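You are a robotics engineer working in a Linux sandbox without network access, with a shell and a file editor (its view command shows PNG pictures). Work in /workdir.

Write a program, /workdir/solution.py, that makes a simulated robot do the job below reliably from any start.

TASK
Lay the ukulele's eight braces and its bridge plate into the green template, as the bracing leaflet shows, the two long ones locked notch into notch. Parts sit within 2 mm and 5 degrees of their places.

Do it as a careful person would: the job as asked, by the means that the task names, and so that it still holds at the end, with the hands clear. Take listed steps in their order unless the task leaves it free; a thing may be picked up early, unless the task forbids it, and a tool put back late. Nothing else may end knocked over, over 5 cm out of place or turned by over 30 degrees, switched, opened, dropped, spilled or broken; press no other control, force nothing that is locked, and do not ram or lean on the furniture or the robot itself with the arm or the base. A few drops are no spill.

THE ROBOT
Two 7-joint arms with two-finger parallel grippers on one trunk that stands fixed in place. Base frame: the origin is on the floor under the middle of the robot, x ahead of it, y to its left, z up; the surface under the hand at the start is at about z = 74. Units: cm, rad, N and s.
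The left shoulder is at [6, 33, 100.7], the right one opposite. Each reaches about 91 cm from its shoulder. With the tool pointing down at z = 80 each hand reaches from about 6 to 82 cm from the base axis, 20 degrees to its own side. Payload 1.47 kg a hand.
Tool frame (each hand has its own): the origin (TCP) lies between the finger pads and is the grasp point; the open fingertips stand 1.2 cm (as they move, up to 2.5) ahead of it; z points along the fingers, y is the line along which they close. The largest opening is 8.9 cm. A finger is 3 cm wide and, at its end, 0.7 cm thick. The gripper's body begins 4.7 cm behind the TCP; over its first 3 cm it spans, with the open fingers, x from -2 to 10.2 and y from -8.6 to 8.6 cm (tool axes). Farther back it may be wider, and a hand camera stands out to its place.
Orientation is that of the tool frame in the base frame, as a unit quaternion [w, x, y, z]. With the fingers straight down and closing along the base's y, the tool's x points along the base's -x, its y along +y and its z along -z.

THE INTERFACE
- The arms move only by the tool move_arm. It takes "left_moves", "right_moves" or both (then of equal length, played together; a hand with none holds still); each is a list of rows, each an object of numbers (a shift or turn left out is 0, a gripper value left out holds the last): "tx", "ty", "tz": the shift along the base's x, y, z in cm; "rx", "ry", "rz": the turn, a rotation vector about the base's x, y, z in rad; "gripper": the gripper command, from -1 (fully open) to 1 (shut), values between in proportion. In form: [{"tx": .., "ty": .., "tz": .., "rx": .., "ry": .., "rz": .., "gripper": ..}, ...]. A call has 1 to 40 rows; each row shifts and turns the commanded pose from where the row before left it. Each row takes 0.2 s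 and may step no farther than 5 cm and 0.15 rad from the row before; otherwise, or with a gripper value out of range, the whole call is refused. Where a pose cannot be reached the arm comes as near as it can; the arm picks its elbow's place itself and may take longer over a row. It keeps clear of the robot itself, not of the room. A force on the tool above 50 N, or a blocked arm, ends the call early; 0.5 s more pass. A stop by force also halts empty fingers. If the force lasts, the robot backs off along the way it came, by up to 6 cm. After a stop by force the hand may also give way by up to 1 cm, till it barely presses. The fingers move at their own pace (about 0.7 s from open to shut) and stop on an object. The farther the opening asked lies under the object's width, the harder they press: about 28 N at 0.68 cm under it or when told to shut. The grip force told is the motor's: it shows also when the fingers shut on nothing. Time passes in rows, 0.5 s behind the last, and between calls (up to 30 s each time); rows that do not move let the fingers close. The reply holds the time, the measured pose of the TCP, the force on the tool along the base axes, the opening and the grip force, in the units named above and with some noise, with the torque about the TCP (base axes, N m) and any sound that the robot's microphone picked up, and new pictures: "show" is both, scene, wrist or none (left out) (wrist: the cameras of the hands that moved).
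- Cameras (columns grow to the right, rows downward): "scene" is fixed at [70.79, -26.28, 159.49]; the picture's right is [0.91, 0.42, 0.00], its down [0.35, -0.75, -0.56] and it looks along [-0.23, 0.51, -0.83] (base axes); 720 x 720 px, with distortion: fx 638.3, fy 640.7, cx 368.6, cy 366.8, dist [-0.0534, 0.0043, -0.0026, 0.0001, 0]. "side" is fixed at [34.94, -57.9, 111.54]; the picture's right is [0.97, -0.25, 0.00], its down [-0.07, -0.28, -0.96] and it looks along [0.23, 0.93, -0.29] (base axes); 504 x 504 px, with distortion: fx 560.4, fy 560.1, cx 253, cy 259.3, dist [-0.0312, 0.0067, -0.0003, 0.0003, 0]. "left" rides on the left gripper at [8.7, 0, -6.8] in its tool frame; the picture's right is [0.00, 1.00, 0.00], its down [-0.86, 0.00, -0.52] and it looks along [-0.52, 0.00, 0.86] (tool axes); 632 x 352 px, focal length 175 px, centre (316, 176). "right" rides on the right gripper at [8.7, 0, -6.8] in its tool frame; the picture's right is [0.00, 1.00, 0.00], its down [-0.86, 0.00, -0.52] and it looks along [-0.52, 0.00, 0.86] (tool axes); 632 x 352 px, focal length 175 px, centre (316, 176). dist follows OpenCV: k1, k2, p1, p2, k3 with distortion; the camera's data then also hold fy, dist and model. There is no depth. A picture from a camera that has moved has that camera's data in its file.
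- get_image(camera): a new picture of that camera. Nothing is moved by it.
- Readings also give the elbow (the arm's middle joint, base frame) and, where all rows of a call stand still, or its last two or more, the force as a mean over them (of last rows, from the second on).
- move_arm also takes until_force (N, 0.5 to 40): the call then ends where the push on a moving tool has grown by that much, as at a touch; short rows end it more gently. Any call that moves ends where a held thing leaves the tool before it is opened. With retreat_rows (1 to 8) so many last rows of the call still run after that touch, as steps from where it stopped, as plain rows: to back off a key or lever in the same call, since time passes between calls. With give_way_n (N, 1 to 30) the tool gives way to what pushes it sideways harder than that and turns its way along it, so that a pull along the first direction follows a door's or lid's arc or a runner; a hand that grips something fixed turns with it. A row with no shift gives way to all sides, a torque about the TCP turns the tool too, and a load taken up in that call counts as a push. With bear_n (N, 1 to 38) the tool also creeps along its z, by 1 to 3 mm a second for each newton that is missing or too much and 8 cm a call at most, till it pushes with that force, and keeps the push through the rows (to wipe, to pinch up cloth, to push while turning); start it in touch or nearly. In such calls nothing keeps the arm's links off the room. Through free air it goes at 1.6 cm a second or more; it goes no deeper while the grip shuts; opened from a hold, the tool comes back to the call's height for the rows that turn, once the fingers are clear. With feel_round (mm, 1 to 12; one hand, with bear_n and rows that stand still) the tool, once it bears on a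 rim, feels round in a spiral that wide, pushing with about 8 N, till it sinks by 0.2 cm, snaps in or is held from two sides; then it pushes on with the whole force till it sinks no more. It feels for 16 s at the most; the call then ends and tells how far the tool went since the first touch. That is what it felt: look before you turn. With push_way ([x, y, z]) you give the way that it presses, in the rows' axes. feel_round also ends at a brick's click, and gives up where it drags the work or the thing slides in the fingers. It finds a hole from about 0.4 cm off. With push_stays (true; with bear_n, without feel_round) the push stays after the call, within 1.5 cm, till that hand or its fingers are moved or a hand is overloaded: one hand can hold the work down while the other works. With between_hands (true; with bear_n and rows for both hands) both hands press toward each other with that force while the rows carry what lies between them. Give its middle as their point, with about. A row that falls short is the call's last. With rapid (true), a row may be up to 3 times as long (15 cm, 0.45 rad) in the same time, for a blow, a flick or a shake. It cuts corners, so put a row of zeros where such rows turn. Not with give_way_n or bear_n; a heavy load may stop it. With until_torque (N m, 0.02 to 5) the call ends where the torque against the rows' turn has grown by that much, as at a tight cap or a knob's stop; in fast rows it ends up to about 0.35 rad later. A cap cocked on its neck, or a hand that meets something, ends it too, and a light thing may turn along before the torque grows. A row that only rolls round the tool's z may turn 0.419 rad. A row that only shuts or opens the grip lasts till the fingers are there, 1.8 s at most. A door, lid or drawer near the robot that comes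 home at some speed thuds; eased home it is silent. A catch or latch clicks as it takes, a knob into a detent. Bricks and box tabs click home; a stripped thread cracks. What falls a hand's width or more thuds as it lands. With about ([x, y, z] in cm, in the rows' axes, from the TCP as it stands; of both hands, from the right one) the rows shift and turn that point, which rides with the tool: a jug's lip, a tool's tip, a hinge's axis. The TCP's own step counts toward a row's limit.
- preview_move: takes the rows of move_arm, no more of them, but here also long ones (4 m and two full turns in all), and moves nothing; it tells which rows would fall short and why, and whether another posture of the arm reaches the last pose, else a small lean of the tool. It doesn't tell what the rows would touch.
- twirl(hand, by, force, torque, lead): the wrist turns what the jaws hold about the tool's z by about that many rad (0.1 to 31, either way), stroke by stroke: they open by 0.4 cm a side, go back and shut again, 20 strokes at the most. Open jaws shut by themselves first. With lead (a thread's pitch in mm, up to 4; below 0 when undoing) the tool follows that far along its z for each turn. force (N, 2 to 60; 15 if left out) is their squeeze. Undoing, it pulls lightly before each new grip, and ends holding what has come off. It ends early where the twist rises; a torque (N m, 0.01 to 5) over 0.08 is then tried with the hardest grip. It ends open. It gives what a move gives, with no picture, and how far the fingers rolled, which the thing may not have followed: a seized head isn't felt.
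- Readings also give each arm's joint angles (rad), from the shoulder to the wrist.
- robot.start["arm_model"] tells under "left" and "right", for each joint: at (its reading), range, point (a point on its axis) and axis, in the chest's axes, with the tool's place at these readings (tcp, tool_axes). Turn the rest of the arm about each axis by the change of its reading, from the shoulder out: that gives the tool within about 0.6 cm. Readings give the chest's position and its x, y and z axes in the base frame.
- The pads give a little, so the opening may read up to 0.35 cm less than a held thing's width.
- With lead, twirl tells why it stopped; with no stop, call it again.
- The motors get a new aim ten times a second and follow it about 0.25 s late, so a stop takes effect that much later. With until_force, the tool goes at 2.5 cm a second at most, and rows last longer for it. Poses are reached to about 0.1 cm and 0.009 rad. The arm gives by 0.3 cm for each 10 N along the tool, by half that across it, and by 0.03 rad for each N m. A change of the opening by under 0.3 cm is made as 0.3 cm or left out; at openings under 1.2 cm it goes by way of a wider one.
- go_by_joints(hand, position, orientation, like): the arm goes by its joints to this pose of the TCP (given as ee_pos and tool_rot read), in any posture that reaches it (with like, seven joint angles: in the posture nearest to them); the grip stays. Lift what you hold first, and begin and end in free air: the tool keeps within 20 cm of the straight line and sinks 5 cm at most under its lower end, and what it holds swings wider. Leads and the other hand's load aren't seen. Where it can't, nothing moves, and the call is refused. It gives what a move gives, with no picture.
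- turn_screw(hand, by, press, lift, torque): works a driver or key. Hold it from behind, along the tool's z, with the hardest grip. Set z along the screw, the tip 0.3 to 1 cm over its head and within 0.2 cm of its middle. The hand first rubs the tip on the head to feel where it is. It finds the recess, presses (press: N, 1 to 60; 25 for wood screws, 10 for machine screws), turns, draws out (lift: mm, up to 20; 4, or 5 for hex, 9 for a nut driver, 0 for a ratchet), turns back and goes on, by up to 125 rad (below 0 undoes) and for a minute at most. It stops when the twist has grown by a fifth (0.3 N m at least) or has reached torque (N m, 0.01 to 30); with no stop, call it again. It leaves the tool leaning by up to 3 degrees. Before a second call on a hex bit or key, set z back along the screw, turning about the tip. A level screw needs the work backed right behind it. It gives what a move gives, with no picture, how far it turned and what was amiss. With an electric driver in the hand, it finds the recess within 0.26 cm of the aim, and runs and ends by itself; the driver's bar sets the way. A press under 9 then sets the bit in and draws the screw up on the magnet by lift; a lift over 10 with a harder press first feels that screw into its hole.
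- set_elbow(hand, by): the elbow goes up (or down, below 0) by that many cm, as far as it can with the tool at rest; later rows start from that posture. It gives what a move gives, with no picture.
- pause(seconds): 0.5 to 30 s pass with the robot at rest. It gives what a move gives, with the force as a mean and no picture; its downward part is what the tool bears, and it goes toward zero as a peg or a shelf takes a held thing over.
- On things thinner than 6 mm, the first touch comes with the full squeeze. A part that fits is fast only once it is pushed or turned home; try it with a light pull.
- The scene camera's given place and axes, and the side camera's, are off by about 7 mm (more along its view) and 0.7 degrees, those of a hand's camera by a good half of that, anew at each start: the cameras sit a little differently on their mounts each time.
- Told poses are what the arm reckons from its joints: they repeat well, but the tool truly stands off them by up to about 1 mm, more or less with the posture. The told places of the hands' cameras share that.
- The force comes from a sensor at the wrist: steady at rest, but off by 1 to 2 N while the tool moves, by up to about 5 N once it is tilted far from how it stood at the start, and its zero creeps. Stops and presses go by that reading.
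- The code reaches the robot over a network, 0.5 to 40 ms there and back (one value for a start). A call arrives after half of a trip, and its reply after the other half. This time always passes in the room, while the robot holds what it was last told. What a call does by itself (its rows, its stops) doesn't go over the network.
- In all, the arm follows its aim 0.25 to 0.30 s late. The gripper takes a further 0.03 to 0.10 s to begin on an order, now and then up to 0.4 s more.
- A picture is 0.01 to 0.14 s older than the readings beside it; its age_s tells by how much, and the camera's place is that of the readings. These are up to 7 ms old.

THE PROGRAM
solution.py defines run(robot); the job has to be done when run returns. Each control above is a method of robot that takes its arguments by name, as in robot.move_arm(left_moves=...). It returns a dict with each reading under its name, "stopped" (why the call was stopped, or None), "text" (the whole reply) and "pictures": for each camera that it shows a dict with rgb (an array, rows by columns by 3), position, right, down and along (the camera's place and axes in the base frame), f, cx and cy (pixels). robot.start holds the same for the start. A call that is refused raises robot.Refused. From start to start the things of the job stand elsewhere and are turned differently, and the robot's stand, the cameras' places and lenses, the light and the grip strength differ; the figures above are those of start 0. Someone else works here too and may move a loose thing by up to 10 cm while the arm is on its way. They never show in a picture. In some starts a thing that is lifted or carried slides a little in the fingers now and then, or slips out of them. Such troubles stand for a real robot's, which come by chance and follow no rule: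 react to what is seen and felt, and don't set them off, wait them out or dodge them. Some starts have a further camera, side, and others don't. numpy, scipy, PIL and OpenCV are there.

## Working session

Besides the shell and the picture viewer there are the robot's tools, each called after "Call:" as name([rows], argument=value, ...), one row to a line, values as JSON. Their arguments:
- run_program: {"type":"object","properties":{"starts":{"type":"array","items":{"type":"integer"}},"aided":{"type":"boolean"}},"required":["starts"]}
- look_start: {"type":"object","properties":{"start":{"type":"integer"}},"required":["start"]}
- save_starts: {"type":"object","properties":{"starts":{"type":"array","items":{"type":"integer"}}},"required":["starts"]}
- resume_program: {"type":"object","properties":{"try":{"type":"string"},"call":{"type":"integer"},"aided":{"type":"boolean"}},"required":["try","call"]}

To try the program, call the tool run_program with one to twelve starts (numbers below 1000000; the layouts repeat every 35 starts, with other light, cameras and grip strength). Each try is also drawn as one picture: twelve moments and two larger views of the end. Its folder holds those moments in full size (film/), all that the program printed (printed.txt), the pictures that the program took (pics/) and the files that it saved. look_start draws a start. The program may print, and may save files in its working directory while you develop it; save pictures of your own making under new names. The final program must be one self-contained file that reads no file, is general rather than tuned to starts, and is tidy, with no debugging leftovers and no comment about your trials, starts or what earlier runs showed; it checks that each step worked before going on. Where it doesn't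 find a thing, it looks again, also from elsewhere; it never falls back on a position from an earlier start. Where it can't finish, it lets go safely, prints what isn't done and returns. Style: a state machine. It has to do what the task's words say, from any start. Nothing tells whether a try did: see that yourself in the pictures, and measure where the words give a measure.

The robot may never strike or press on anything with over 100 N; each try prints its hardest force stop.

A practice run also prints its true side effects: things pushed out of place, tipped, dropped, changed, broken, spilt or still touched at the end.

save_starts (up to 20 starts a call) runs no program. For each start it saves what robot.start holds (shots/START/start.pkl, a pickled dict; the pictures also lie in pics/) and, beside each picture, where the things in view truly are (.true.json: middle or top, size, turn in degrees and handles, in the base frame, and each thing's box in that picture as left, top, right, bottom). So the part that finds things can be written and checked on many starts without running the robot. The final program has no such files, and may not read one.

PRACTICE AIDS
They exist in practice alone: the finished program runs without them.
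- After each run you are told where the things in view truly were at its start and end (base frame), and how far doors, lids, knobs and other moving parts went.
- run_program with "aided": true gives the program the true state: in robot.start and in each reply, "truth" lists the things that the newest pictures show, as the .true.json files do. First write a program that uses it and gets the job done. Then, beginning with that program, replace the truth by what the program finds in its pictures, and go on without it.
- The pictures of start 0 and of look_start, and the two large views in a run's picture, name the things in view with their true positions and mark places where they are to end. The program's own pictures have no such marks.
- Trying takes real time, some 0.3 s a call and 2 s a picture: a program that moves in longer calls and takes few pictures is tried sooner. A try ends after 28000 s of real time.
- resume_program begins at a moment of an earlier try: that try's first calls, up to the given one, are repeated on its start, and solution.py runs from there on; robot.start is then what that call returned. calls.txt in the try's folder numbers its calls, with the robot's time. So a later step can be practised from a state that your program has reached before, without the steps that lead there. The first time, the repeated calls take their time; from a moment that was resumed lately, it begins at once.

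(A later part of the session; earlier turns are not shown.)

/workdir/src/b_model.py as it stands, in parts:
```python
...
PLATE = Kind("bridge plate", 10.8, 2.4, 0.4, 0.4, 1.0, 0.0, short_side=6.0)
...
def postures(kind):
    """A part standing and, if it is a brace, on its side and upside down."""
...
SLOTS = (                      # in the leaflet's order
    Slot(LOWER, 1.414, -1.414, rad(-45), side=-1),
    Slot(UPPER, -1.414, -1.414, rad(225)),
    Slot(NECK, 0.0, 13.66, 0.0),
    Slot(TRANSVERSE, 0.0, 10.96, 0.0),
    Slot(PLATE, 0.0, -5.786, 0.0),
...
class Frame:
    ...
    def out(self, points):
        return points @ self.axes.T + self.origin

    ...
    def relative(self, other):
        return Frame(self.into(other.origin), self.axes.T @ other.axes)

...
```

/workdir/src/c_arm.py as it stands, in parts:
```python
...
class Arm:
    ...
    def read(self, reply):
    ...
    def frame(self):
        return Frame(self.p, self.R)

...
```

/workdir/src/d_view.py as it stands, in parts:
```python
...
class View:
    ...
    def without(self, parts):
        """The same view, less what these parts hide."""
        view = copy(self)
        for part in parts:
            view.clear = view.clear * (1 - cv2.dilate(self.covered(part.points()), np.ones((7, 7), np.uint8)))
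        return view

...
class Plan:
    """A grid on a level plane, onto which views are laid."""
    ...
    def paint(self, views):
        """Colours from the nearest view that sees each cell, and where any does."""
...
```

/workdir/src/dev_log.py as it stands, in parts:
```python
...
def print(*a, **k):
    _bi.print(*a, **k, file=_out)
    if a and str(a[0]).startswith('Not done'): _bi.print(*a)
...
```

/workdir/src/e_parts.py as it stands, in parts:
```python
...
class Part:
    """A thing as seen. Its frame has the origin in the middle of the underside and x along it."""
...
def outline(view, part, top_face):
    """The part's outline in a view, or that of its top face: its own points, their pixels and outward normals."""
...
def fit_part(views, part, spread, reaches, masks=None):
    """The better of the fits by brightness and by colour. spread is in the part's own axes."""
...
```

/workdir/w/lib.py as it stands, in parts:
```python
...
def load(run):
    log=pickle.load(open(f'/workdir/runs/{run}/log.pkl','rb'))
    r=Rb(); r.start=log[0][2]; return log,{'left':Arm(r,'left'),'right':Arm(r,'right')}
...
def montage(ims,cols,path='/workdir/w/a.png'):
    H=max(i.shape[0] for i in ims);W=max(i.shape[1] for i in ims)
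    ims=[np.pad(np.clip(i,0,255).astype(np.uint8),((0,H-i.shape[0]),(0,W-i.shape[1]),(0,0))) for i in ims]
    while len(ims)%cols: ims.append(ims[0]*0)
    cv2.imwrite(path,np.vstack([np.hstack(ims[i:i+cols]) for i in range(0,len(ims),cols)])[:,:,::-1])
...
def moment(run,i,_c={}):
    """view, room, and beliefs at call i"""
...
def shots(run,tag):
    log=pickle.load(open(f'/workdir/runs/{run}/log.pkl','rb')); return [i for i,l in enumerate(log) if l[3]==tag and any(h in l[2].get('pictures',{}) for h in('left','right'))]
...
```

```bash
cd /workdir && sed -n 150,260p w/s.txt | cut -c1-330; cat w/lib.py; cat w/q3.py
```

```text
== 028_start50 ALL SEATED
> 27 take_stock None SEEN lower cr 0.3 0.0 0.0 yaw0 tilt 0; ok ok 
INJECT [([64.4, 46.2, 74.4], 15.0, 0)]
 <drop> 
> 97 examine neck brace POSTURES 1.00 0.48 0.49 0.99 PROP 0.12 1.00 TRUE [64.4, 46.2, 74.4] 15.0 0 F 
ok ok off [0. 0.] 0.67 
INJECT [([63.1, 6.5, 76.2], -17.0, 18)]
 <drop> 
> 153 examine bridge pla TRUE [63.4, 5.7, 75.9] -16.0 18 FOUND stray  [63.3  5.7 75.8] 72 21 0.8 
SEEN bridge p 0.1 -0.1 0.1 yaw2 tilt 18; down [ 0.12 -0.04  0.62]  <miss> 
> 166 examine bridge pla TRUE [63.4, 5.7, 75.9] -16.0 18 FOUND stray  [63.3  5.8 75.8] 72 19 0.76 
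SEEN bridge p 0.0 -0.1 0.1 yaw2 tilt 18; down [-0.05 -0.02  0.65]  <miss> 
> 181 examine bridge pla TRUE [63.4, 5.7, 75.9] -16.0 18 FOUND stray  [63.3  5.8 75.8] 72 19 0.79 
SEEN bridge p -0.0 -0.1 0.2 yaw2 tilt 18; down [-0.06  0.07  0.71]  <miss> 
> 197 examine bridge pla TRUE [63.4, 5.7, 75.9] -16.0 18 FOUND stray  [63.6  5.8 75.9] 72 19 0.77 
SEEN bridge p -0.1 0.1 -0.0 yaw2 tilt 18; down [-0.03  0.12  0.54]  <miss> 
> 208 examine bridge pla TRUE [63.4, 5.7, 75.9] -16.0 18 FOUND stray  [63.5  5.8 75.9] 73 20 0.77 
SEEN bridge p -0.1 0.1 -0.0 yaw1 tilt 18;  <set_> 
> 230 examine bridge pla POSTURES 0.96 0.26 PROP 0.09 0.95 TRUE [54.0, -3.4, 74.2] -17.0 0 F 
ok ok ok  <set_> ok  <set_> 
INJECT [([69.4, 21.8, 76.4], 45.0, 0), ([67.4, -8.9, 74.5], -32.0, 0)]
 <drop> 
> 340 examine finger bra POSTURES 1.00 0.74 0.75 0.75 PROP 0.11 1.00 TRUE [69.4, 21.8, 76.4] 45.0 0 TRUE [67.4, -8.9, 74.5] -32.0 0 F 
down [0.05 0.01 0.9 ]  <miss> 
> 349 examine finger bra POSTURES 1.00 0.75 0.70 0.78 PROP 0.06 1.00 TRUE [69.4, 21.8, 76.4] 45.0 0 TRUE [67.4, -8.9, 74.5] -32.0 0 F 
down [-0.02  0.14  0.9 ]  <miss> 
> 362 examine finger bra POSTURES 1.00 0.73 0.70 0.76 PROP 0.17 1.00 TRUE [69.4, 21.8, 76.4] 45.0 0 TRUE [67.4, -8.9, 74.5] -32.0 0 F 
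 <set_> ok iiiiiiiii
== 028_start51 BAD [('lower cross brace', ([54.7, 60.5, 74.7], -3.0, 0)), ('upper cross brace', ([60.4, 54.7, 74.7], -2.0, 0)), ('transverse bar', ([57.4, 49.1, 74.8], -2.0, 0)), ('neck brace', ([72.9, 47.1, 74.4], -145.0, 0)), ('bridge plate', ([69.2, -6.0, 75.0], 10.0, 0)), ('long tone bar', ([66.5, 4.2, 74.6], 174.0, 0)), ('s
Not done: could not find the template. Not laid: lower cross brace, upper cross brace, neck brace, transverse bar, bridge plate, long tone bar, short tone bar, finger brace, finger brace
== 028_start52 ALL SEATED
> 29 take_stock None  <set_> 
INJECT [([47.7, 39.0, 75.9], -46.0, 99)]
 <drop> 
> 45 examine lower cros TRUE [47.7, 39.0, 75.9] -46.0 99 F FOUND stray lying [47.9 38.9 75.9] 133 12 0.68 
SEEN lower cr 0.2 0.1 0.1 yaw1 tilt 99;  <set_> 
> 62 examine lower cros POSTURES 0.49 0.90 0.35 0.40 PROP -0.04 0.89 TRUE [38.9, 18.0, 74.3] -76.0 90 F FOUND  lying [39.  18.1 74.4] 103 0 0.87 
SEEN lower cr -0.0 0.1 -0.1 yaw0 tilt 90; 
> 74 hand_over lower cros MET True 0.68 [ 1.65  0.5  -0.23]  <set_> 
> 91 examine lower cros POSTURES 0.79 0.37 0.41 0.38 PROP 0.12 0.88 TRUE [44.7, -6.2, 74.7] -150.0 0 F F 
ok 
INJECT [([56.4, 34.4, 76.7], -105.0, 99)]
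 <drop> 
> 129 examine upper cros TRUE [56.4, 34.4, 76.7] -105.0 99 FOUND stray lying [56.5 34.4 76.8] 75 10 0.9 
SEEN lower cr -7.9 -9.2 -1.7 yaw-30 tilt 0;  <set_> 
> 148 examine lower cros POSTURES 0.54 0.92 0.38 0.38 TRUE [41.8, 17.9, 74.3] -106.0 90 FOUND  lying [41.9 17.9 74.4] 74 0 0.93 
PRESS -0.02
SEEN lower cr 12.0 -19.1 2.2 yaw-29 tilt 0; 
> 162 hand_over lower cros MET True 0.72 [ 2.22  1.3  -0.49]  <set_> 
> 177 examine lower cros POSTURES 0.87 0.39 0.40 0.39 PROP 0.06 0.93 TRUE [47.7, -3.3, 74.7] -150.0 0 F 
A..R 0.02 0.16 0.36 F1,-7,8 | 
> 204 withdraw upper cros  <set_> PRESS -0.42
> 214 examine lower cros TRUE [63.9, 24.7, 76.6] -47.0 90 F FOUND stray lying [64.  24.7 76.6] -48 0 0.89 
SEEN lower cr -0.0 -0.1 -0.0 yaw1 tilt 90;  <set_> aside [ 0.06 -0.06  0.49] 
> 228 examine lower cros POSTURES 0.30 0.75 0.33 0.43 PROP 1.22 0.87 TRUE [50.8, -9.2, 74.9] -78.0 101 F FOUND stray lying [50.8 -9.2 74.8] -79 11 0.87 
SEEN lower cr 0.0 -0.0 0.1 yaw1 tilt 101; down [-0.08  0.03 -0.25]  <set_> 
> 251 examine lower cros POSTURES 0.42 0.88 0.32 0.27 PROP -0.07 0.88 TRUE [47.7, -9.2, 74.3] -79.0 90 F FOUND  lying [47.7 -9.1 74.4] -79 0 0.88 
SEEN lower cr 0.0 0.1 -0.1 yaw1 tilt 90; 
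> 265 hand_over lower cros MET True 0.68 [1.66 1.04 0.11]  <set_> 
> 282 examine lower cros POSTURES 0.91 0.40 0.36 0.38 PROP 0.08 0.90 TRUE [44.8, -6.3, 74.7] 30.0 0 F F 
down [ 0.05 -0.21  0.03] ok A..R 0.01 0.17 0.35 F1,-8,7 | 
> 328 withdraw upper cros  <set_> PRESS 0.37
SEEN lower cr -0.1 1.1 0.0 yaw-6 tilt 0; down [0.05 0.07 0.91]  <miss> 
> 343 examine lower cros TRUE [64.2, 25.1, 77.0] -52.0 0 F FOUND stray  [64.2 25.1 77. ] 127 1 0.93 
 <set_> aside [-0.03 -0.02  0.5 ] 
> 366 examine lower cros POSTURES 0.63 0.50 0.37 0.38 PROP 0.92 0.89 TRUE [50.8, -9.3, 75.3] -84.0 3 F FOUND stray  [50.8 -9.3 75.2] 96 5 0.89 
SEEN lower cr 0.0 0.0 0.1 yaw-0 tilt 3;  <set_> 
> 385 examine lower cros POSTURES 0.81 0.36 0.54 0.37 PROP 0.42 0.82 TRUE [53.9, -9.0, 75.0] -83.0 7 F F 
off [0.2 0.4] 0.46 
> 393 examine lower cros POSTURES 0.82 0.42 0.55 0.44 PROP 0.52 0.74 TRUE [53.9, -9.0, 75.0] -83.0 7 FOUND stray  [54.  -9.1 75. ] 96 6 0.74 
SEEN lower cr 0.1 0.1 -0.0 yaw1 tilt 7;  <set_> aside [ 0.05 -0.03  0.87]  <set_> 
> 416 examine lower cros POSTURES 0.80 0.39 0.37 0.37 PROP 0.04 0.72 TRUE [44.8, -9.1, 74.7] -84.0 0 F 
ok 
> 442 search None 
> 453 examine lower cros POSTURES 0.96 0.46 0.32 0.59 TRUE [42.1, 17.9, 74.7] -105.0 0 F 
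A..R 0.12 0.15 0.34 F0,-6,8 | 
> 476 withdraw upper cros  <set_> PRESS -0.00
A..R 0.14 0.14 0.62 F-1,-0,3 | W 0.11 0.15 0.60 F-1,-3,3 | W 0.11 0.16 0.60 F-1,-5,3 | W 0.11 0.04 0.51 F-1,1,2 | ok  <set_> 
INJECT [([38.0, 32.9, 74.7], -178.0, 90)]
 <drop> 
> 520 examine neck brace POSTURES 0.34 0.97 0.60 0.39 PROP 0.05 0.80 TRUE [38.0, 32.9, 74.7] -178.0 90 F FOUND  lying [37.9 32.9 74.7] -178 0 0.99 
SEEN neck bra -0.0 0.1 -0.0 yaw0 tilt 90;  <set_> off [-0.   0.3] 0.03 
> 546 examine neck brace TRUE [42.1, 29.9, 74.7] -88.0 90 FOUND  lying [42.1 29.9 74.7] -88 0 0.99 
SEEN neck bra 0.0 -0.0 -0.0 yaw-0 tilt 90; 
> 564 hand_over neck brace MET True 1.4 [1.68 0.52 0.66]  <set_> 
> 581 examine neck brace POSTURES 1.00 0.44 0.45 0.97 PROP 0.13 0.99 TRUE [39.0, 8.9, 74.4] 0.0 0 F 
ok 
INJECT [([60.8, 51.3, 74.8], -3.0, 0)]
 <drop> 
> 616 examine transverse POSTURES 1.00 0.47 0.60 0.34 PROP 0.14 0.98 TRUE [60.8, 51.3, 74.8] -3.0 0 F 
ok 
INJECT [([62.0, 11.9, 76.5], -56.0, 0)]
 <drop> 
> 656 examine bridge pla TRUE [62.0, 11.9, 76.5] -56.0 0 FOUND stray  [62.  11.9 76.6] 33 1 0.71 
 <set_> 
> 673 examine bridge pla POSTURES 0.96 0.25 PROP 0.09 0.84 TRUE [38.9, 11.9, 74.2] -57.0 0 F 
ok 
INJECT [([45.3, 6.2, 74.3], -111.0, 90)]
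 <drop> 
> 713 examine long tone  POSTURES 0.68 0.93 0.32 0.49 PROP -0.03 0.91 TRUE [45.3, 6.2, 74.3] -111.0 90 FOUND  lying [45.3  6.1 74.3] -112 0 0.91 
SEEN long ton -0.0 -0.1 -0.0 yaw1 tilt 90; 
> 722 hand_over long tone  MET True 0.6 [-0.04  0.31  0.37]  <set_> 
> 737 examine long tone  POSTURES 0.96 0.49 0.47 0.39 PROP -0.02 0.89 TRUE [38.9, 2.9, 74.6] -180.0 0 F 
ok off [0.5 0. ] 1.0  <set_> ok 
INJECT [([43.6, 2.7, 74.3], 89.0, 90), ([58.7, -13.1, 74.5], -105.0, 0)]
 <drop> 
> 818 examine finger bra POSTURES 0.69 1.00 0.37 0.83 PROP 0.27 0.91 TRUE [43.6, 2.7, 74.3] 89.0 90 TRUE [58.7, -13.1, 74.5] -105.0 0 F FOUND  lying [43.6  2.7 74.3] -91 0 1.0 
SEEN finger b 0.0 -0.1 -0.0 yaw0 tilt 90; 
> 830 hand_over finger bra MET True 0.6 [ 1.62 -0.54  0.79]  <set_> 
> 845 examine finger bra POSTURES 1.00 0.61 0.60 0.66 PROP 0.13 1.00 TRUE [41.9, -3.0, 74.5] 179.0 0 TRUE [58.7, -13.1, 74.5] -105.0 0 F F 
ok 
import sys,time,pickle,glob,os
sys.path.insert(0,'/workdir/w')
exec(''.join(open(f).read() for f in sorted(glob.glob('/workdir/src/[a-k]_*.py')) if not f.endswith('dev_log.py')))
np.set_printoptions(linewidth=200,precision=3,suppress=True)
class Rb: pass
def load(run):
    log=pickle.load(open(f'/workdir/runs/{run}/log.pkl','rb'))
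    r=Rb(); r.start=log[0][2]; return log,{'left':Arm(r,'left'),'right':Arm(r,'right')}
def views(log,arms,tags=None):
    out=[]
    for i,(n,k,o,tag) in enumerate(log):
        for h in o.get('pictures',{}):
            if h in arms and (tags is None or tag in tags):
                arms[h].read(o); v=View(arms[h]); v.tag=tag; v.index=i; v.truth=o.get('truth'); out.append(v)
    return out
def montage(ims,cols,path='/workdir/w/a.png'):
    H=max(i.shape[0] for i in ims);W=max(i.shape[1] for i in ims)
    ims=[np.pad(np.clip(i,0,255).astype(np.uint8),((0,H-i.shape[0]),(0,W-i.shape[1]),(0,0))) for i in ims]
    while len(ims)%cols: ims.append(ims[0]*0)
    cv2.imwrite(path,np.vstack([np.hstack(ims[i:i+cols]) for i in range(0,len(ims),cols)])[:,:,::-1])
KN={k.name:k for k in (LOWER,UPPER,NECK,TRANSVERSE,PLATE,LONG_TONE,SHORT_TONE,FINGER,REST)}
KN.update({k+n:postures(v)[i] for k,v in list(KN.items()) if v is not PLATE for i,n in((1,' lying'),(2,' inverted'))})
def moment(run,i,_c={}):
    """view, room, and beliefs at call i"""
    if run not in _c: _c.clear(); _c[run]=(load(run),pickle.load(open(f'/workdir/runs/{run}/snap.pkl','rb')))
    (log,A),S=_c[run]; s=S[i]; m=Rb(); pt=lambda p: p and Part(KN[p[0]],Frame(*p[1]))
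    for h,a in A.items(): a.camera_error,a.white_balance=S[max(S)]['cam'][h]; a.read(log[i][2])
    hs=[h for h in log[i][2].get('pictures',{}) if h in A]; m.view=View(A[hs[0]]) if hs else None
    e=S[max(S)]; m.room=Room(Frame(*e['template']),e['room'][0],Frame(*e['room'][1])); m.part,m.held=pt(s['part']),pt(s['held'])
    m.seat=s['seat'] and Frame(*s['seat']); m.slot=None if s['slot'] is None else SLOTS[s['slot']]; m.loose=[pt(p) for p in s['loose']]; m.laid={SLOTS[k]:pt(p) for k,p in s['laid'].items()}; m.rest=pt(s.get('rest')); m.reply=log[i][2]; m.log=log
    return m
def shots(run,tag):
    log=pickle.load(open(f'/workdir/runs/{run}/log.pkl','rb')); return [i for i,l in enumerate(log) if l[3]==tag and any(h in l[2].get('pictures',{}) for h in('left','right'))]
def draw(v,parts,k=3,pad=25,gain=1.2):
    im=cv2.resize(np.clip(v.rgb*gain*(.6+.4*v.clear[...,None]),0,255).astype(np.uint8),None,fx=k,fy=k,interpolation=cv2.INTER_CUBIC); Q=[]
    for p,c in zip(parts,[(255,0,0),(0,80,255),(255,0,255)]*9):
        q=outline(v,p,p.kind is not PLATE)[1]; Q.append(q)
        for a in q: cv2.circle(im,tuple(((a+.5)*k).astype(int)),0,c,-1)
    Q=np.vstack(Q); lo=np.clip(Q.min(0)-pad,0,None); hi=Q.max(0)+pad
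    return im[int(lo[1]*k):int(hi[1]*k),int(lo[0]*k):int(hi[0]*k)]
exec(open('/workdir/w/lib.py').read())
run=sys.argv[1]; ims=[]
for i in map(int,sys.argv[2:]):
    m=moment(run,i); v=m.view; print(i,m.log[i][3],m.part and (m.part.kind.name,m.part.middle,np.degrees(m.part.frame.yaw)),[(p.kind.name[:6],p.middle.round(1).tolist()) for p in m.loose])
    if v is None: continue
    im=cv2.resize(np.clip(v.rgb*1.2*(.6+.4*m.room.table_mask(v)[...,None]),0,255).astype(np.uint8),None,fx=1.5,fy=1.5)
    for p in m.loose:
        for a in outline(v,p,False)[1]: cv2.circle(im,tuple(((a+.5)*1.5).astype(int)),0,(255,0,0),-1)
    ims.append(im)
montage(ims,1 if len(ims)<3 else 2)
```

```bash
cd /workdir && cat > w/q6.py <<'E'
exec(open('/workdir/w/lib.py').read())
run='028_start48'
log=pickle.load(open(f'/workdir/runs/{run}/log.pkl','rb'))
ims=[]
for i in range(170,240):
    if any(h in log[i][2].get('pictures',{}) for h in('left','right')):
        m=moment(run,i); v=m.view
        T=[t for t in m.reply.get('truth',[]) if t['name']=='bridge plate']
        if not T: continue
        t=T[0]; print(i,log[i][3],t['centre'],t['yaw'],t['tilt'])
        c=np.array(t['centre']); pl=Plan(c[0]-7,c[0]+7,c[1]-7,c[1]+7,c[2]+0.2,0.04)
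        col,seen=pl.paint([v]); ims.append(np.clip(col*2.0,0,255))
montage(ims,4)
E
python3 w/q6.py
```

```text
175 approach [69.7, -2.0, 75.0] 10.0 0
197 approach [69.7, -2.0, 75.0] 10.0 0
207 examine [48.7, 4.1, 74.2] -163.0 180
208 examine [48.7, 4.1, 74.2] -163.0 180
209 examine [48.7, 4.1, 74.2] -163.0 180
213 approach [44.2, 6.7, 74.2] -163.0 180
217 examine [40.7, 8.6, 74.2] -162.0 180
218 examine [40.7, 8.6, 74.2] -162.0 180
219 examine [40.7, 8.6, 74.2] -162.0 180
220 approach [40.7, 8.6, 74.2] -162.0 180
239 approach [62.0, 24.9, 76.1] -90.0 180
```

View /workdir/w/a.png

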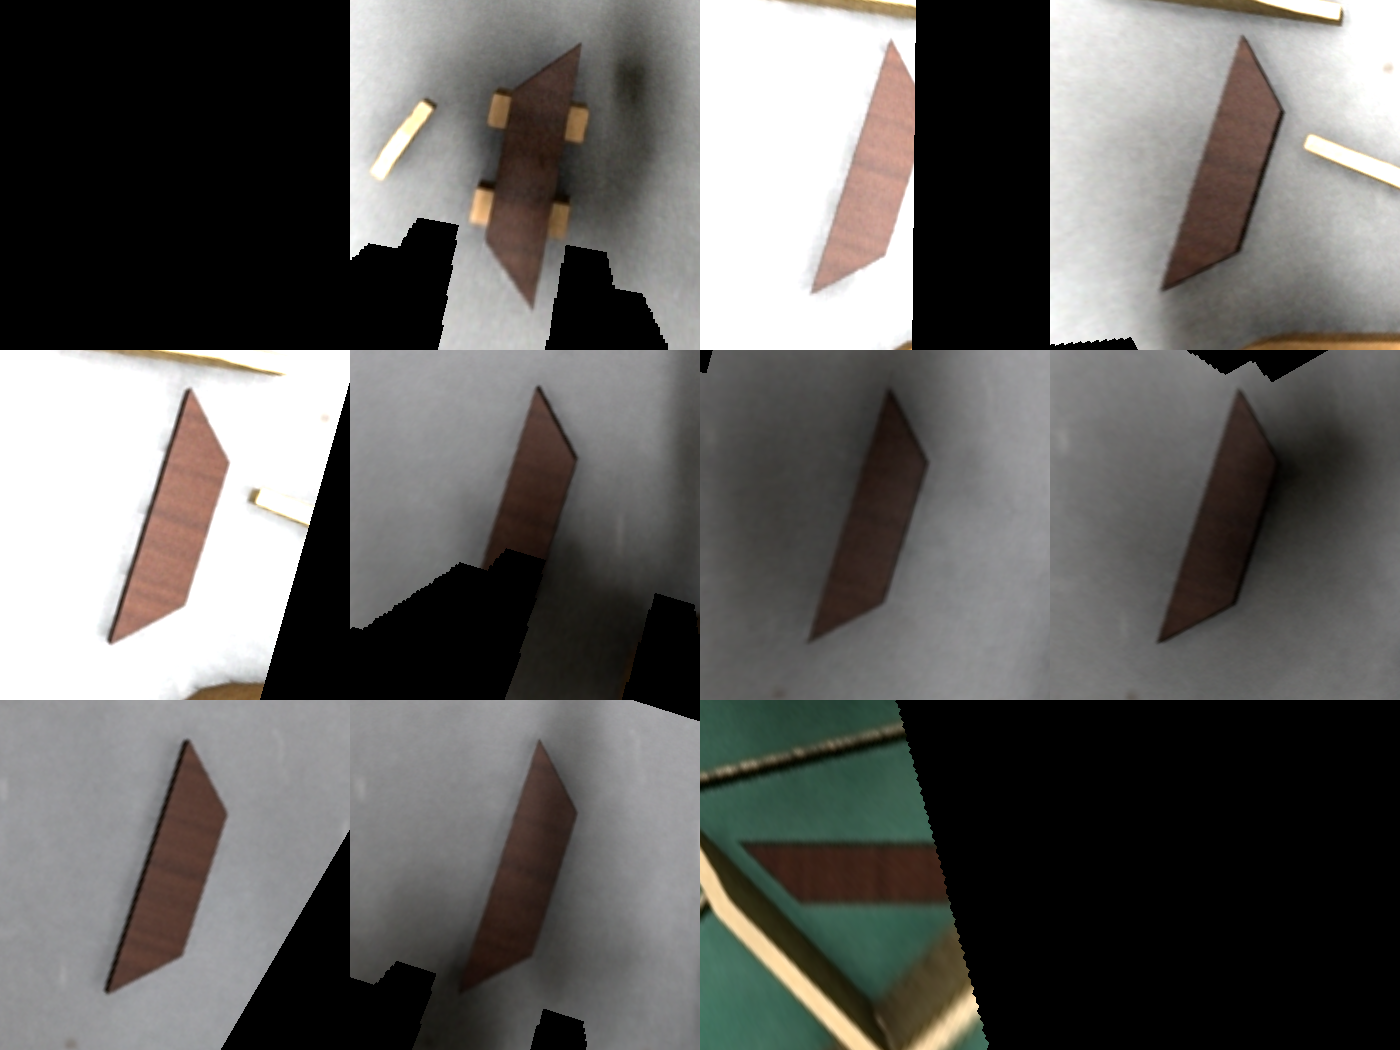

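```bash
cd /workdir && cat > w/t7.py <<'E'
exec(open('/workdir/w/lib.py').read())
from multiprocessing import Pool
def one(run):
    try: idx=shots(run,'inspect')
    except Exception as e: return ''
    if len(idx)<3: return ''
    idx=idx[-3:]; ms=[moment(run,i) for i in idx]; views=[m.view for m in ms]; laid=ms[-1].laid; out=[]
    for slot in SLOTS:
        if slot not in laid or slot.kind is PLATE: continue
        part=laid[slot]
        masks=[v.without([t for t in laid.values() if t is not part]).clear for v in views]
        sp=np.array([0.3,0.3,0.1,0.01,0.01,0.03])
        a=fit_part(views,part,sp,(4,2,2),masks); z=part.frame.relative(a.frame).origin[2]
        sp2=np.array([0.3,0.3,0.01,0.01,0.005,0.03])
        a2=fit_part(views,part,sp2,(4,2,2),masks)
        b=fit_part(views,Part(postures(slot.kind)[2],part.frame),sp2,(4,2,2),masks)
        out.append('%s z%+.2f %.2f/%.2f'%(slot.kind.name[:2],z,a2.score,b.score))
    return run[:3]+run[9:]+' '+' | '.join(out)
if __name__=='__main__':
    runs=sorted(os.path.basename(d) for g in sys.argv[1:] for d in glob.glob('/workdir/runs/'+g) if os.path.isdir(d))
    with Pool(4) as p:
        for s in p.imap(one,runs):
            if s: print(s)
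E
nproc; time python3 w/t7.py '028_*' '027_*' '026_*'
```

```text
2
0260 lo z+0.08 1.00/0.70 | up z-0.16 1.00/0.74 | ne z-0.10 0.91/0.68 | tr z+0.15 0.92/0.64 | lo z-0.03 0.99/0.78 | sh z-0.01 1.00/0.60 | fi z-0.09 1.00/0.69 | fi z+0.06 1.00/0.77
02618 lo z+0.03 0.93/0.75 | up z+0.23 0.78/0.47 | ne z+0.03 0.98/0.72 | tr z-0.03 0.99/0.57 | lo z+0.03 1.00/0.79 | sh z+0.03 0.96/0.65 | fi z+0.09 0.98/0.63 | fi z-0.08 0.84/0.61
02619 lo z+0.11 0.98/0.63 | up z+0.02 1.00/0.71 | ne z-0.05 0.91/0.79 | tr z+0.23 1.00/0.67 | lo z-0.01 1.00/0.77 | sh z-0.00 1.00/0.62 | fi z+0.05 1.00/0.72 | fi z+0.01 1.00/0.72
02620 lo z+0.11 0.99/0.64 | up z-0.18 0.99/0.69 | ne z-0.13 0.90/0.65 | tr z+0.20 0.99/0.61 | lo z-0.12 0.97/0.78 | sh z-0.13 0.99/0.65 | fi z+0.06 1.00/0.72 | fi z-0.03 0.99/0.72
02621 lo z+0.11 1.00/0.61 | up z-0.19 1.00/0.72 | ne z-0.04 0.96/0.67 | tr z-0.05 0.97/0.66 | lo z-0.11 0.97/0.77 | sh z-0.10 1.00/0.54 | fi z-0.07 1.00/0.61 | fi z+0.02 1.00/0.71
02628 lo z+0.13 1.00/0.71 | up z-0.28 0.97/0.62 | ne z-0.02 0.93/0.71 | tr z-0.11 0.97/0.64 | lo z-0.10 0.97/0.80 | sh z-0.08 0.99/0.62 | fi z-0.07 0.99/0.64 | fi z+0.03 1.00/0.77
02629 lo z+0.09 1.00/0.71 | up z-0.07 1.00/0.70 | ne z-0.06 0.96/0.85 | tr z-0.07 1.00/0.65 | lo z-0.10 0.98/0.78 | sh z-0.08 0.99/0.64 | fi z+0.04 1.00/0.75 | fi z-0.01 1.00/0.72
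02631 lo z+0.11 1.00/0.73 | up z+0.31 0.78/0.50 | ne z+0.00 0.99/0.82 | tr z-0.00 0.99/0.61 | lo z+0.12 0.82/0.79 | sh z+0.06 0.95/0.64 | fi z+0.17 0.82/0.68 | fi z-0.09 0.90/0.64
02633 lo z+0.09 1.00/0.71 | up z+0.02 1.00/0.74 | ne z-0.04 0.96/0.84 | tr z+0.16 0.88/0.60 | lo z-0.03 1.00/0.78 | sh z+0.00 1.00/0.59 | fi z+0.07 1.00/0.68 | fi z-0.02 1.00/0.68
02634 lo z+0.09 1.00/0.69 | up z+0.10 1.00/0.58 | ne z+0.09 0.92/0.87 | tr z+0.08 0.98/0.60 | lo z-0.10 0.98/0.78 | sh z-0.10 1.00/0.59 | fi z+0.11 1.00/0.81 | fi z-0.03 1.00/0.72
02736 lo z+0.05 1.00/0.68 | up z+0.05 1.00/0.70 | ne z+0.04 0.99/0.79 | tr z+0.04 0.99/0.67 | lo z-0.06 0.98/0.78 | sh z-0.07 1.00/0.61 | fi z-0.01 1.00/0.77 | fi z-0.03 1.00/0.75
02737 lo z+0.12 1.00/0.67 | up z-0.04 1.00/0.73 | ne z-0.03 0.96/0.70 | tr z-0.05 0.99/0.64 | lo z-0.04 1.00/0.79 | sh z-0.02 1.00/0.62 | fi z+0.02 1.00/0.76 | fi z+0.05 1.00/0.75
02738 lo z+0.12 1.00/0.68 | up z-0.13 1.00/0.62 | ne z-0.04 0.96/0.69 | tr z-0.05 1.00/0.68 | lo z-0.03 0.99/0.81 | sh z-0.02 1.00/0.65 | fi z-0.05 1.00/0.71 | fi z+0.10 0.99/0.80
02739 lo z+0.09 1.00/0.64 | up z+0.03 0.97/0.69 | ne z-0.08 0.94/0.85 | tr z-0.08 0.99/0.69 | lo z-0.01 1.00/0.78 | sh z+0.02 1.00/0.61 | fi z+0.08 1.00/0.78 | fi z-0.01 1.00/0.73
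02740 lo z+0.07 1.00/0.65 | up z-0.07 1.00/0.70 | ne z-0.08 0.91/0.67 | tr z-0.08 0.98/0.67 | lo z-0.03 0.99/0.75 | sh z+0.01 1.00/0.61 | fi z+0.06 1.00/0.77 | fi z+0.03 1.00/0.73
02741 lo z+0.02 1.00/0.68 | up z-0.06 1.00/0.54 | ne z-0.03 0.98/0.85 | tr z-0.02 1.00/0.71 | lo z-0.05 0.99/0.82 | sh z-0.03 1.00/0.66 | fi z+0.03 1.00/0.84 | fi z+0.02 1.00/0.77
02742 lo z-0.01 1.00/0.69 | up z+0.13 1.00/0.74 | ne z-0.01 0.96/0.67 | tr z+0.24 1.00/0.60 | lo z-0.04 1.00/0.76 | sh z-0.01 1.00/0.59 | fi z+0.08 1.00/0.77 | fi z-0.03 1.00/0.66
02743 lo z+0.08 1.00/0.68 | up z+0.05 1.00/0.66 | ne z+0.00 0.98/0.81 | tr z-0.01 0.99/0.64 | lo z-0.04 1.00/0.79 | sh z-0.02 1.00/0.63 | fi z+0.11 1.00/0.82 | fi z+0.01 1.00/0.75
02744 lo z+0.02 1.00/0.67 | up z-0.02 1.00/0.69 | ne z+0.03 1.00/0.76 | tr z-0.00 0.98/0.58 | lo z-0.05 0.99/0.78 | sh z-0.03 1.00/0.63 | fi z+0.06 1.00/0.80 | fi z+0.03 1.00/0.75
02745 lo z+0.12 1.00/0.69 | up z-0.13 1.00/0.69 | ne z-0.01 0.98/0.78 | tr z-0.00 1.00/0.61 | lo z-0.10 0.97/0.78 | sh z-0.09 1.00/0.63 | fi z-0.08 1.00/0.61 | fi z-0.03 1.00/0.74
02747 lo z+0.12 1.00/0.69 | up z-0.06 1.00/0.71 | ne z-0.02 0.96/0.83 | tr z-0.02 1.00/0.67 | lo z+0.00 1.00/0.81 | sh z+0.02 1.00/0.66 | fi z-0.03 1.00/0.72 | fi z+0.05 1.00/0.78
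02846 lo z-0.01 1.00/0.67 | up z+0.01 1.00/0.66 | ne z-0.05 0.96/0.84 | tr z+0.26 1.00/0.67 | lo z-0.09 0.97/0.78 | sh z-0.09 1.00/0.60 | fi z-0.01 1.00/0.75 | fi z+0.40 0.61/1.00
02848 lo z+0.03 1.00/0.71 | up z+0.03 1.00/0.71 | ne z+0.02 0.99/0.83 | tr z+0.00 1.00/0.60 | lo z-0.07 0.98/0.78 | sh z-0.06 1.00/0.63 | fi z+0.06 1.00/0.81 | fi z-0.00 1.00/0.71
02849 lo z+0.10 1.00/0.69 | up z+0.04 0.99/0.72 | ne z-0.01 0.97/0.61 | tr z-0.01 0.98/0.56 | lo z-0.08 0.99/0.78 | sh z-0.05 1.00/0.62 | fi z+0.06 1.00/0.73 | fi z-0.01 1.00/0.68
02850 lo z+0.11 1.00/0.70 | up z-0.05 1.00/0.68 | ne z+0.01 1.00/0.76 | tr z+0.01 0.99/0.61 | lo z-0.02 0.99/0.83 | sh z-0.03 1.00/0.67 | fi z-0.03 1.00/0.80 | fi z+0.09 1.00/0.76
02852 lo z+0.14 0.98/0.65 | up z-0.23 0.99/0.67 | ne z-0.03 0.96/0.79 | tr z-0.06 0.98/0.60 | lo z-0.05 0.98/0.81 | sh z-0.03 1.00/0.62 | fi z-0.04 1.00/0.60 | fi z+0.07 1.00/0.75
02853 lo z+0.10 1.00/0.69 | up z-0.02 1.00/0.71 | ne z-0.01 0.95/0.65 | tr z-0.07 0.97/0.62 | lo z-0.04 0.99/0.76 | sh z-0.02 1.00/0.60 | fi z+0.05 1.00/0.74 | fi z+0.01 1.00/0.74
02854 lo z+0.13 1.00/0.70 | up z-0.12 1.00/0.70 | ne z-0.13 0.89/0.70 | tr z+0.23 0.99/0.69 | lo z-0.04 1.00/0.78 | sh z-0.01 1.00/0.62 | fi z+0.05 1.00/0.79 | fi z+0.01 0.99/0.76
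real	0m18.450s
user	0m31.379s
sys	0m4.474s
```

```bash
cd /workdir && cat > w/t8.py <<'E'
exec(open('/workdir/w/lib.py').read())
ims=[]
for run in sys.argv[1:]:
    idx=shots(run,'inspect')[-3:]; ms=[moment(run,i) for i in idx]; laid=ms[-1].laid
    for m in ms:
        v=m.view; im=cv2.resize(np.clip(v.rgb*(.6+.4*v.clear[...,None]),0,255).astype(np.uint8),None,fx=2,fy=2,interpolation=cv2.INTER_CUBIC)
        for a in outline(v,laid[SLOTS[1]],True)[1]: cv2.circle(im,tuple(((a+.5)*2).astype(int)),0,(255,0,0),-1)
        ims.append(im[:560,250:1000])
montage(ims,3)
E
python3 w/t8.py 026_start18 026_start31
```

```text
(no output)
```

View /workdir/w/a.png

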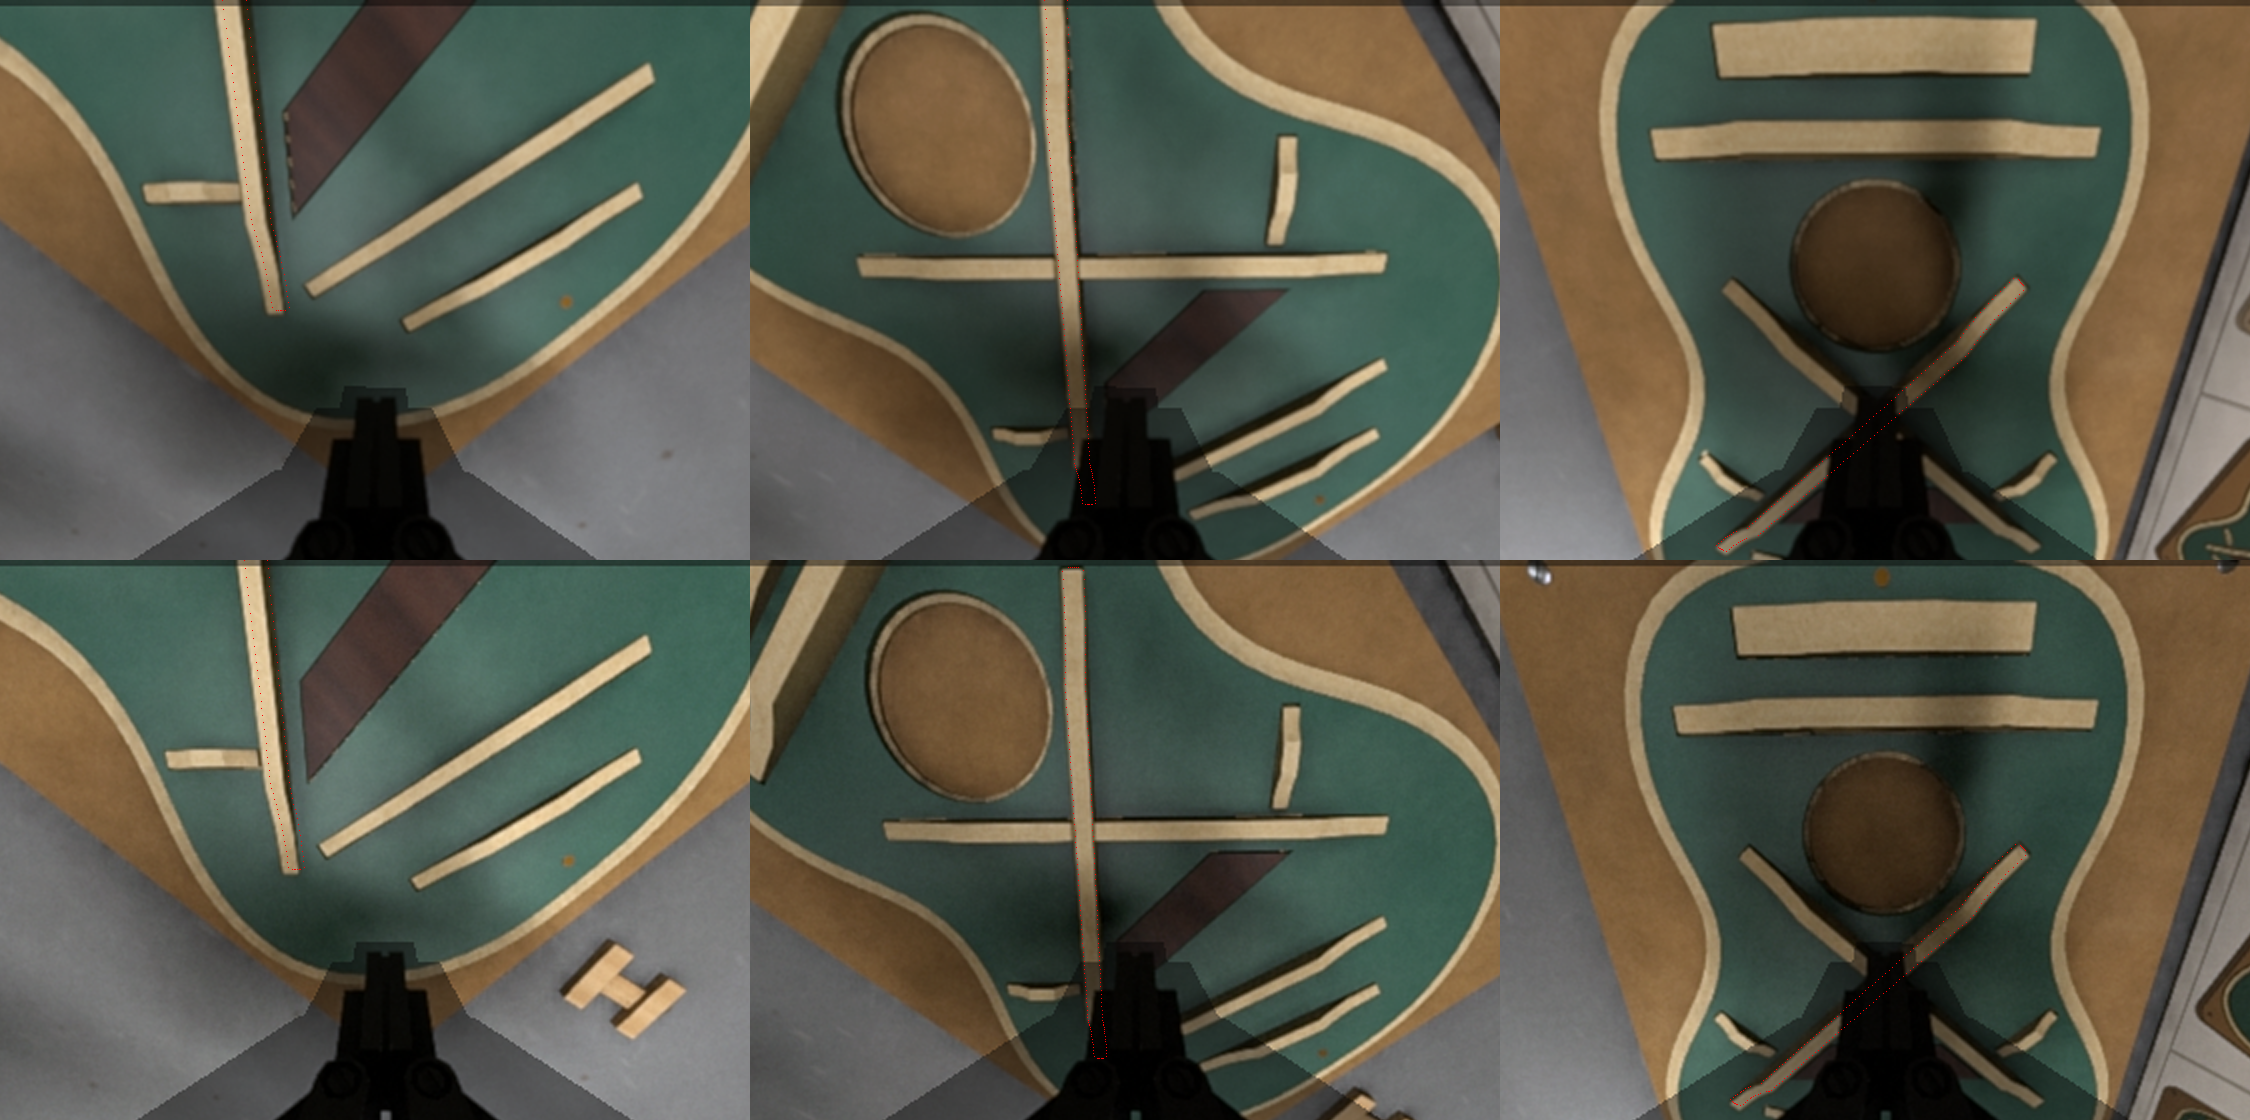

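```bash
cd /workdir && cat > w/t9.py <<'E'
exec(open('/workdir/w/lib.py').read())
for run in sys.argv[1:]:
    idx=shots(run,'inspect')[-3:]; ms=[moment(run,i) for i in idx]; laid=ms[-1].laid
    for i,m in zip(idx,ms):
        v=m.view; r=m.reply; k=m.log[i][1]
        offs=[]
        for s in SLOTS:
            part=laid[s]
            if s.kind is PLATE: continue
            mask=v.without([t for t in laid.values() if t is not part]).clear
            f=fit_part([v],part,np.array([0.3,0.3,0.001,0.001,0.001,0.01]),(5,3,2),[mask])
            if f.score>0.5: offs.append('%s %.2f,%.2f(%.2f)'%(s.kind.name[:2],*(f.frame.origin-part.frame.origin)[:2],f.score))
        print(run,i,len(k['left_moves']),'age',r['pictures']['left'].get('age_s'),np.round(r['left_joint angles'],2),r['left_ee_pos'],'\n    ',' '.join(offs))
E
python3 w/t9.py 026_start18 026_start31 026_start19
```

```text
026_start18 337 16 age 0.04 [ 0.41  0.33  0.07  2.05 -0.29  0.73  1.47] [53.87, 11.51, 83.07] 
     up -0.25,0.04(1.00) lo -0.05,0.10(1.00) sh -0.10,0.13(1.00) fi -0.18,0.12(1.00)
026_start18 338 6 age 0.025 [ 0.26  0.39  0.02  1.97 -0.24  0.71  1.24] [59.82, 20.47, 83.09] 
     lo -0.08,-0.03(1.00) up -0.01,0.05(1.00) ne -0.03,-0.06(0.90) tr -0.06,-0.02(0.90) lo 0.06,0.06(0.95) sh 0.04,0.09(1.00) fi -0.06,-0.05(1.00) fi -0.02,-0.01(1.00)
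026_start18 339 10 age 0.046 [ 0.28  0.49 -0.14  1.8  -0.13  0.89  1.81] [62.07, 27.29, 83.12] 
     lo 0.09,0.09(1.00) up -0.05,0.06(1.00) ne 0.12,0.02(1.00) tr 0.12,0.03(1.00) fi 0.05,-0.06(1.00) fi 0.11,0.01(1.00)
026_start31 342 15 age 0.032 [ 0.4   0.33  0.07  2.06 -0.29  0.73  1.47] [53.73, 11.66, 83.04] 
     up -0.28,0.01(1.00) lo -0.13,0.15(1.00) sh -0.15,0.14(1.00) fi -0.25,0.14(1.00)
026_start31 343 6 age 0.02 [ 0.25  0.39  0.02  1.97 -0.25  0.71  1.24] [59.71, 20.7, 83.02] 
     lo -0.05,-0.03(1.00) up -0.01,0.01(1.00) ne -0.01,-0.00(0.94) tr -0.02,0.04(0.98) lo 0.06,0.09(0.98) sh 0.04,0.08(1.00) fi -0.08,-0.04(1.00) fi -0.06,0.03(1.00)
026_start31 344 10 age 0.016 [ 0.28  0.49 -0.14  1.8  -0.13  0.89  1.81] [61.94, 27.54, 83.03] 
     lo 0.11,0.05(1.00) up -0.03,0.01(1.00) ne 0.12,0.06(1.00) tr 0.13,0.08(1.00) fi 0.05,-0.08(1.00) fi 0.06,-0.02(1.00)
026_start19 309 17 age 0.049 [ 0.88  0.35 -0.42  2.06 -0.04  0.7   1.3 ] [53.78, 11.48, 83.1] 
     up -0.10,-0.12(1.00) lo 0.08,-0.04(1.00) sh 0.07,0.01(1.00) fi -0.05,-0.03(1.00)
026_start19 312 5 age 0.043 [ 0.19  0.39  0.09  1.97 -0.28  0.71  1.26] [59.7, 20.45, 83.11] 
     lo -0.06,-0.06(1.00) up -0.04,-0.07(1.00) ne 0.03,-0.09(0.92) tr 0.01,-0.01(0.95) lo 0.07,-0.02(0.98) sh 0.06,0.02(1.00) fi -0.02,-0.11(1.00) fi -0.04,-0.06(1.00)
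026_start19 313 10 age 0.018 [ 0.23  0.48 -0.08  1.8  -0.18  0.89  1.84] [61.92, 27.31, 83.13] 
     lo 0.05,0.04(1.00) up -0.09,0.02(1.00) ne 0.09,0.00(1.00) tr 0.09,0.05(1.00) fi 0.04,-0.11(1.00) fi 0.01,-0.07(1.00)
```

```bash
cd /workdir && cat w/t3.py; cat > w/q7.py <<'E'
exec(open('/workdir/w/lib.py').read())
run='027_start36'
idx=shots(run,'measure_template'); ms=[moment(run,i) for i in idx]; T=ms[0].room.template
pl=Plan(-8,8,-2,14,0,0.02); pl.points=T.out(pl.points)
ims=[]
for m in ms[:3]:
    col,seen=pl.paint([m.view]); col=col.copy()
    for r in (3.0,3.5,4.0): cv2.circle(col,(400,int((6.1+2)/0.02)),int(r/0.02),(255,0,0),1)
    ims.append(col[::-1])
montage(ims,3)
E
python3 w/q7.py
```

```text
# find_stray on recorded 'lost' views
exec(open('/workdir/w/lib.py').read())
import builtins
print=lambda *a,**k: None
for run in sorted(os.path.basename(d) for p in sys.argv[1:] for d in glob.glob('/workdir/runs/'+p)):
    I=shots(run,'lost')+shots(run,'examine'); groups=[]
    for i in I:
        if groups and i-groups[-1][-1]<6 and len(groups[-1])<3: groups[-1].append(i)
        else: groups.append([i])
    for g in groups:
        if len(g)<2: continue
        ms=[moment(run,i) for i in g]; m=ms[-1]; k=by_outline(m.slot.kind)
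        b=next(moment(run,j).part for j in range(g[0],0,-1) if moment(run,j).part)
        T=[t for x in ms for t in x.reply.get('truth',[]) if t['name']==m.slot.kind.name]
        t=min(T,key=lambda t:np.linalg.norm(b.middle-t['centre'])) if T else None
        things=m.loose+list(m.laid.values())+[m.rest]*bool(m.rest); t0=time.time()
        f=find_stray([x.view for x in ms],m.room,k,b.middle,things)
        builtins.print(run,g[0],k.name[:8],t and (t['centre'],t['yaw'],t['tilt']),'=>',f and (f.middle.round(1).tolist(),round(np.degrees(f.frame.yaw)),'inv' if f.kind.inverted else 'side' if f.kind.toppled else 'up',f.stray,round(f.certainty(1),2)),'%.0fs'%(time.time()-t0))
```

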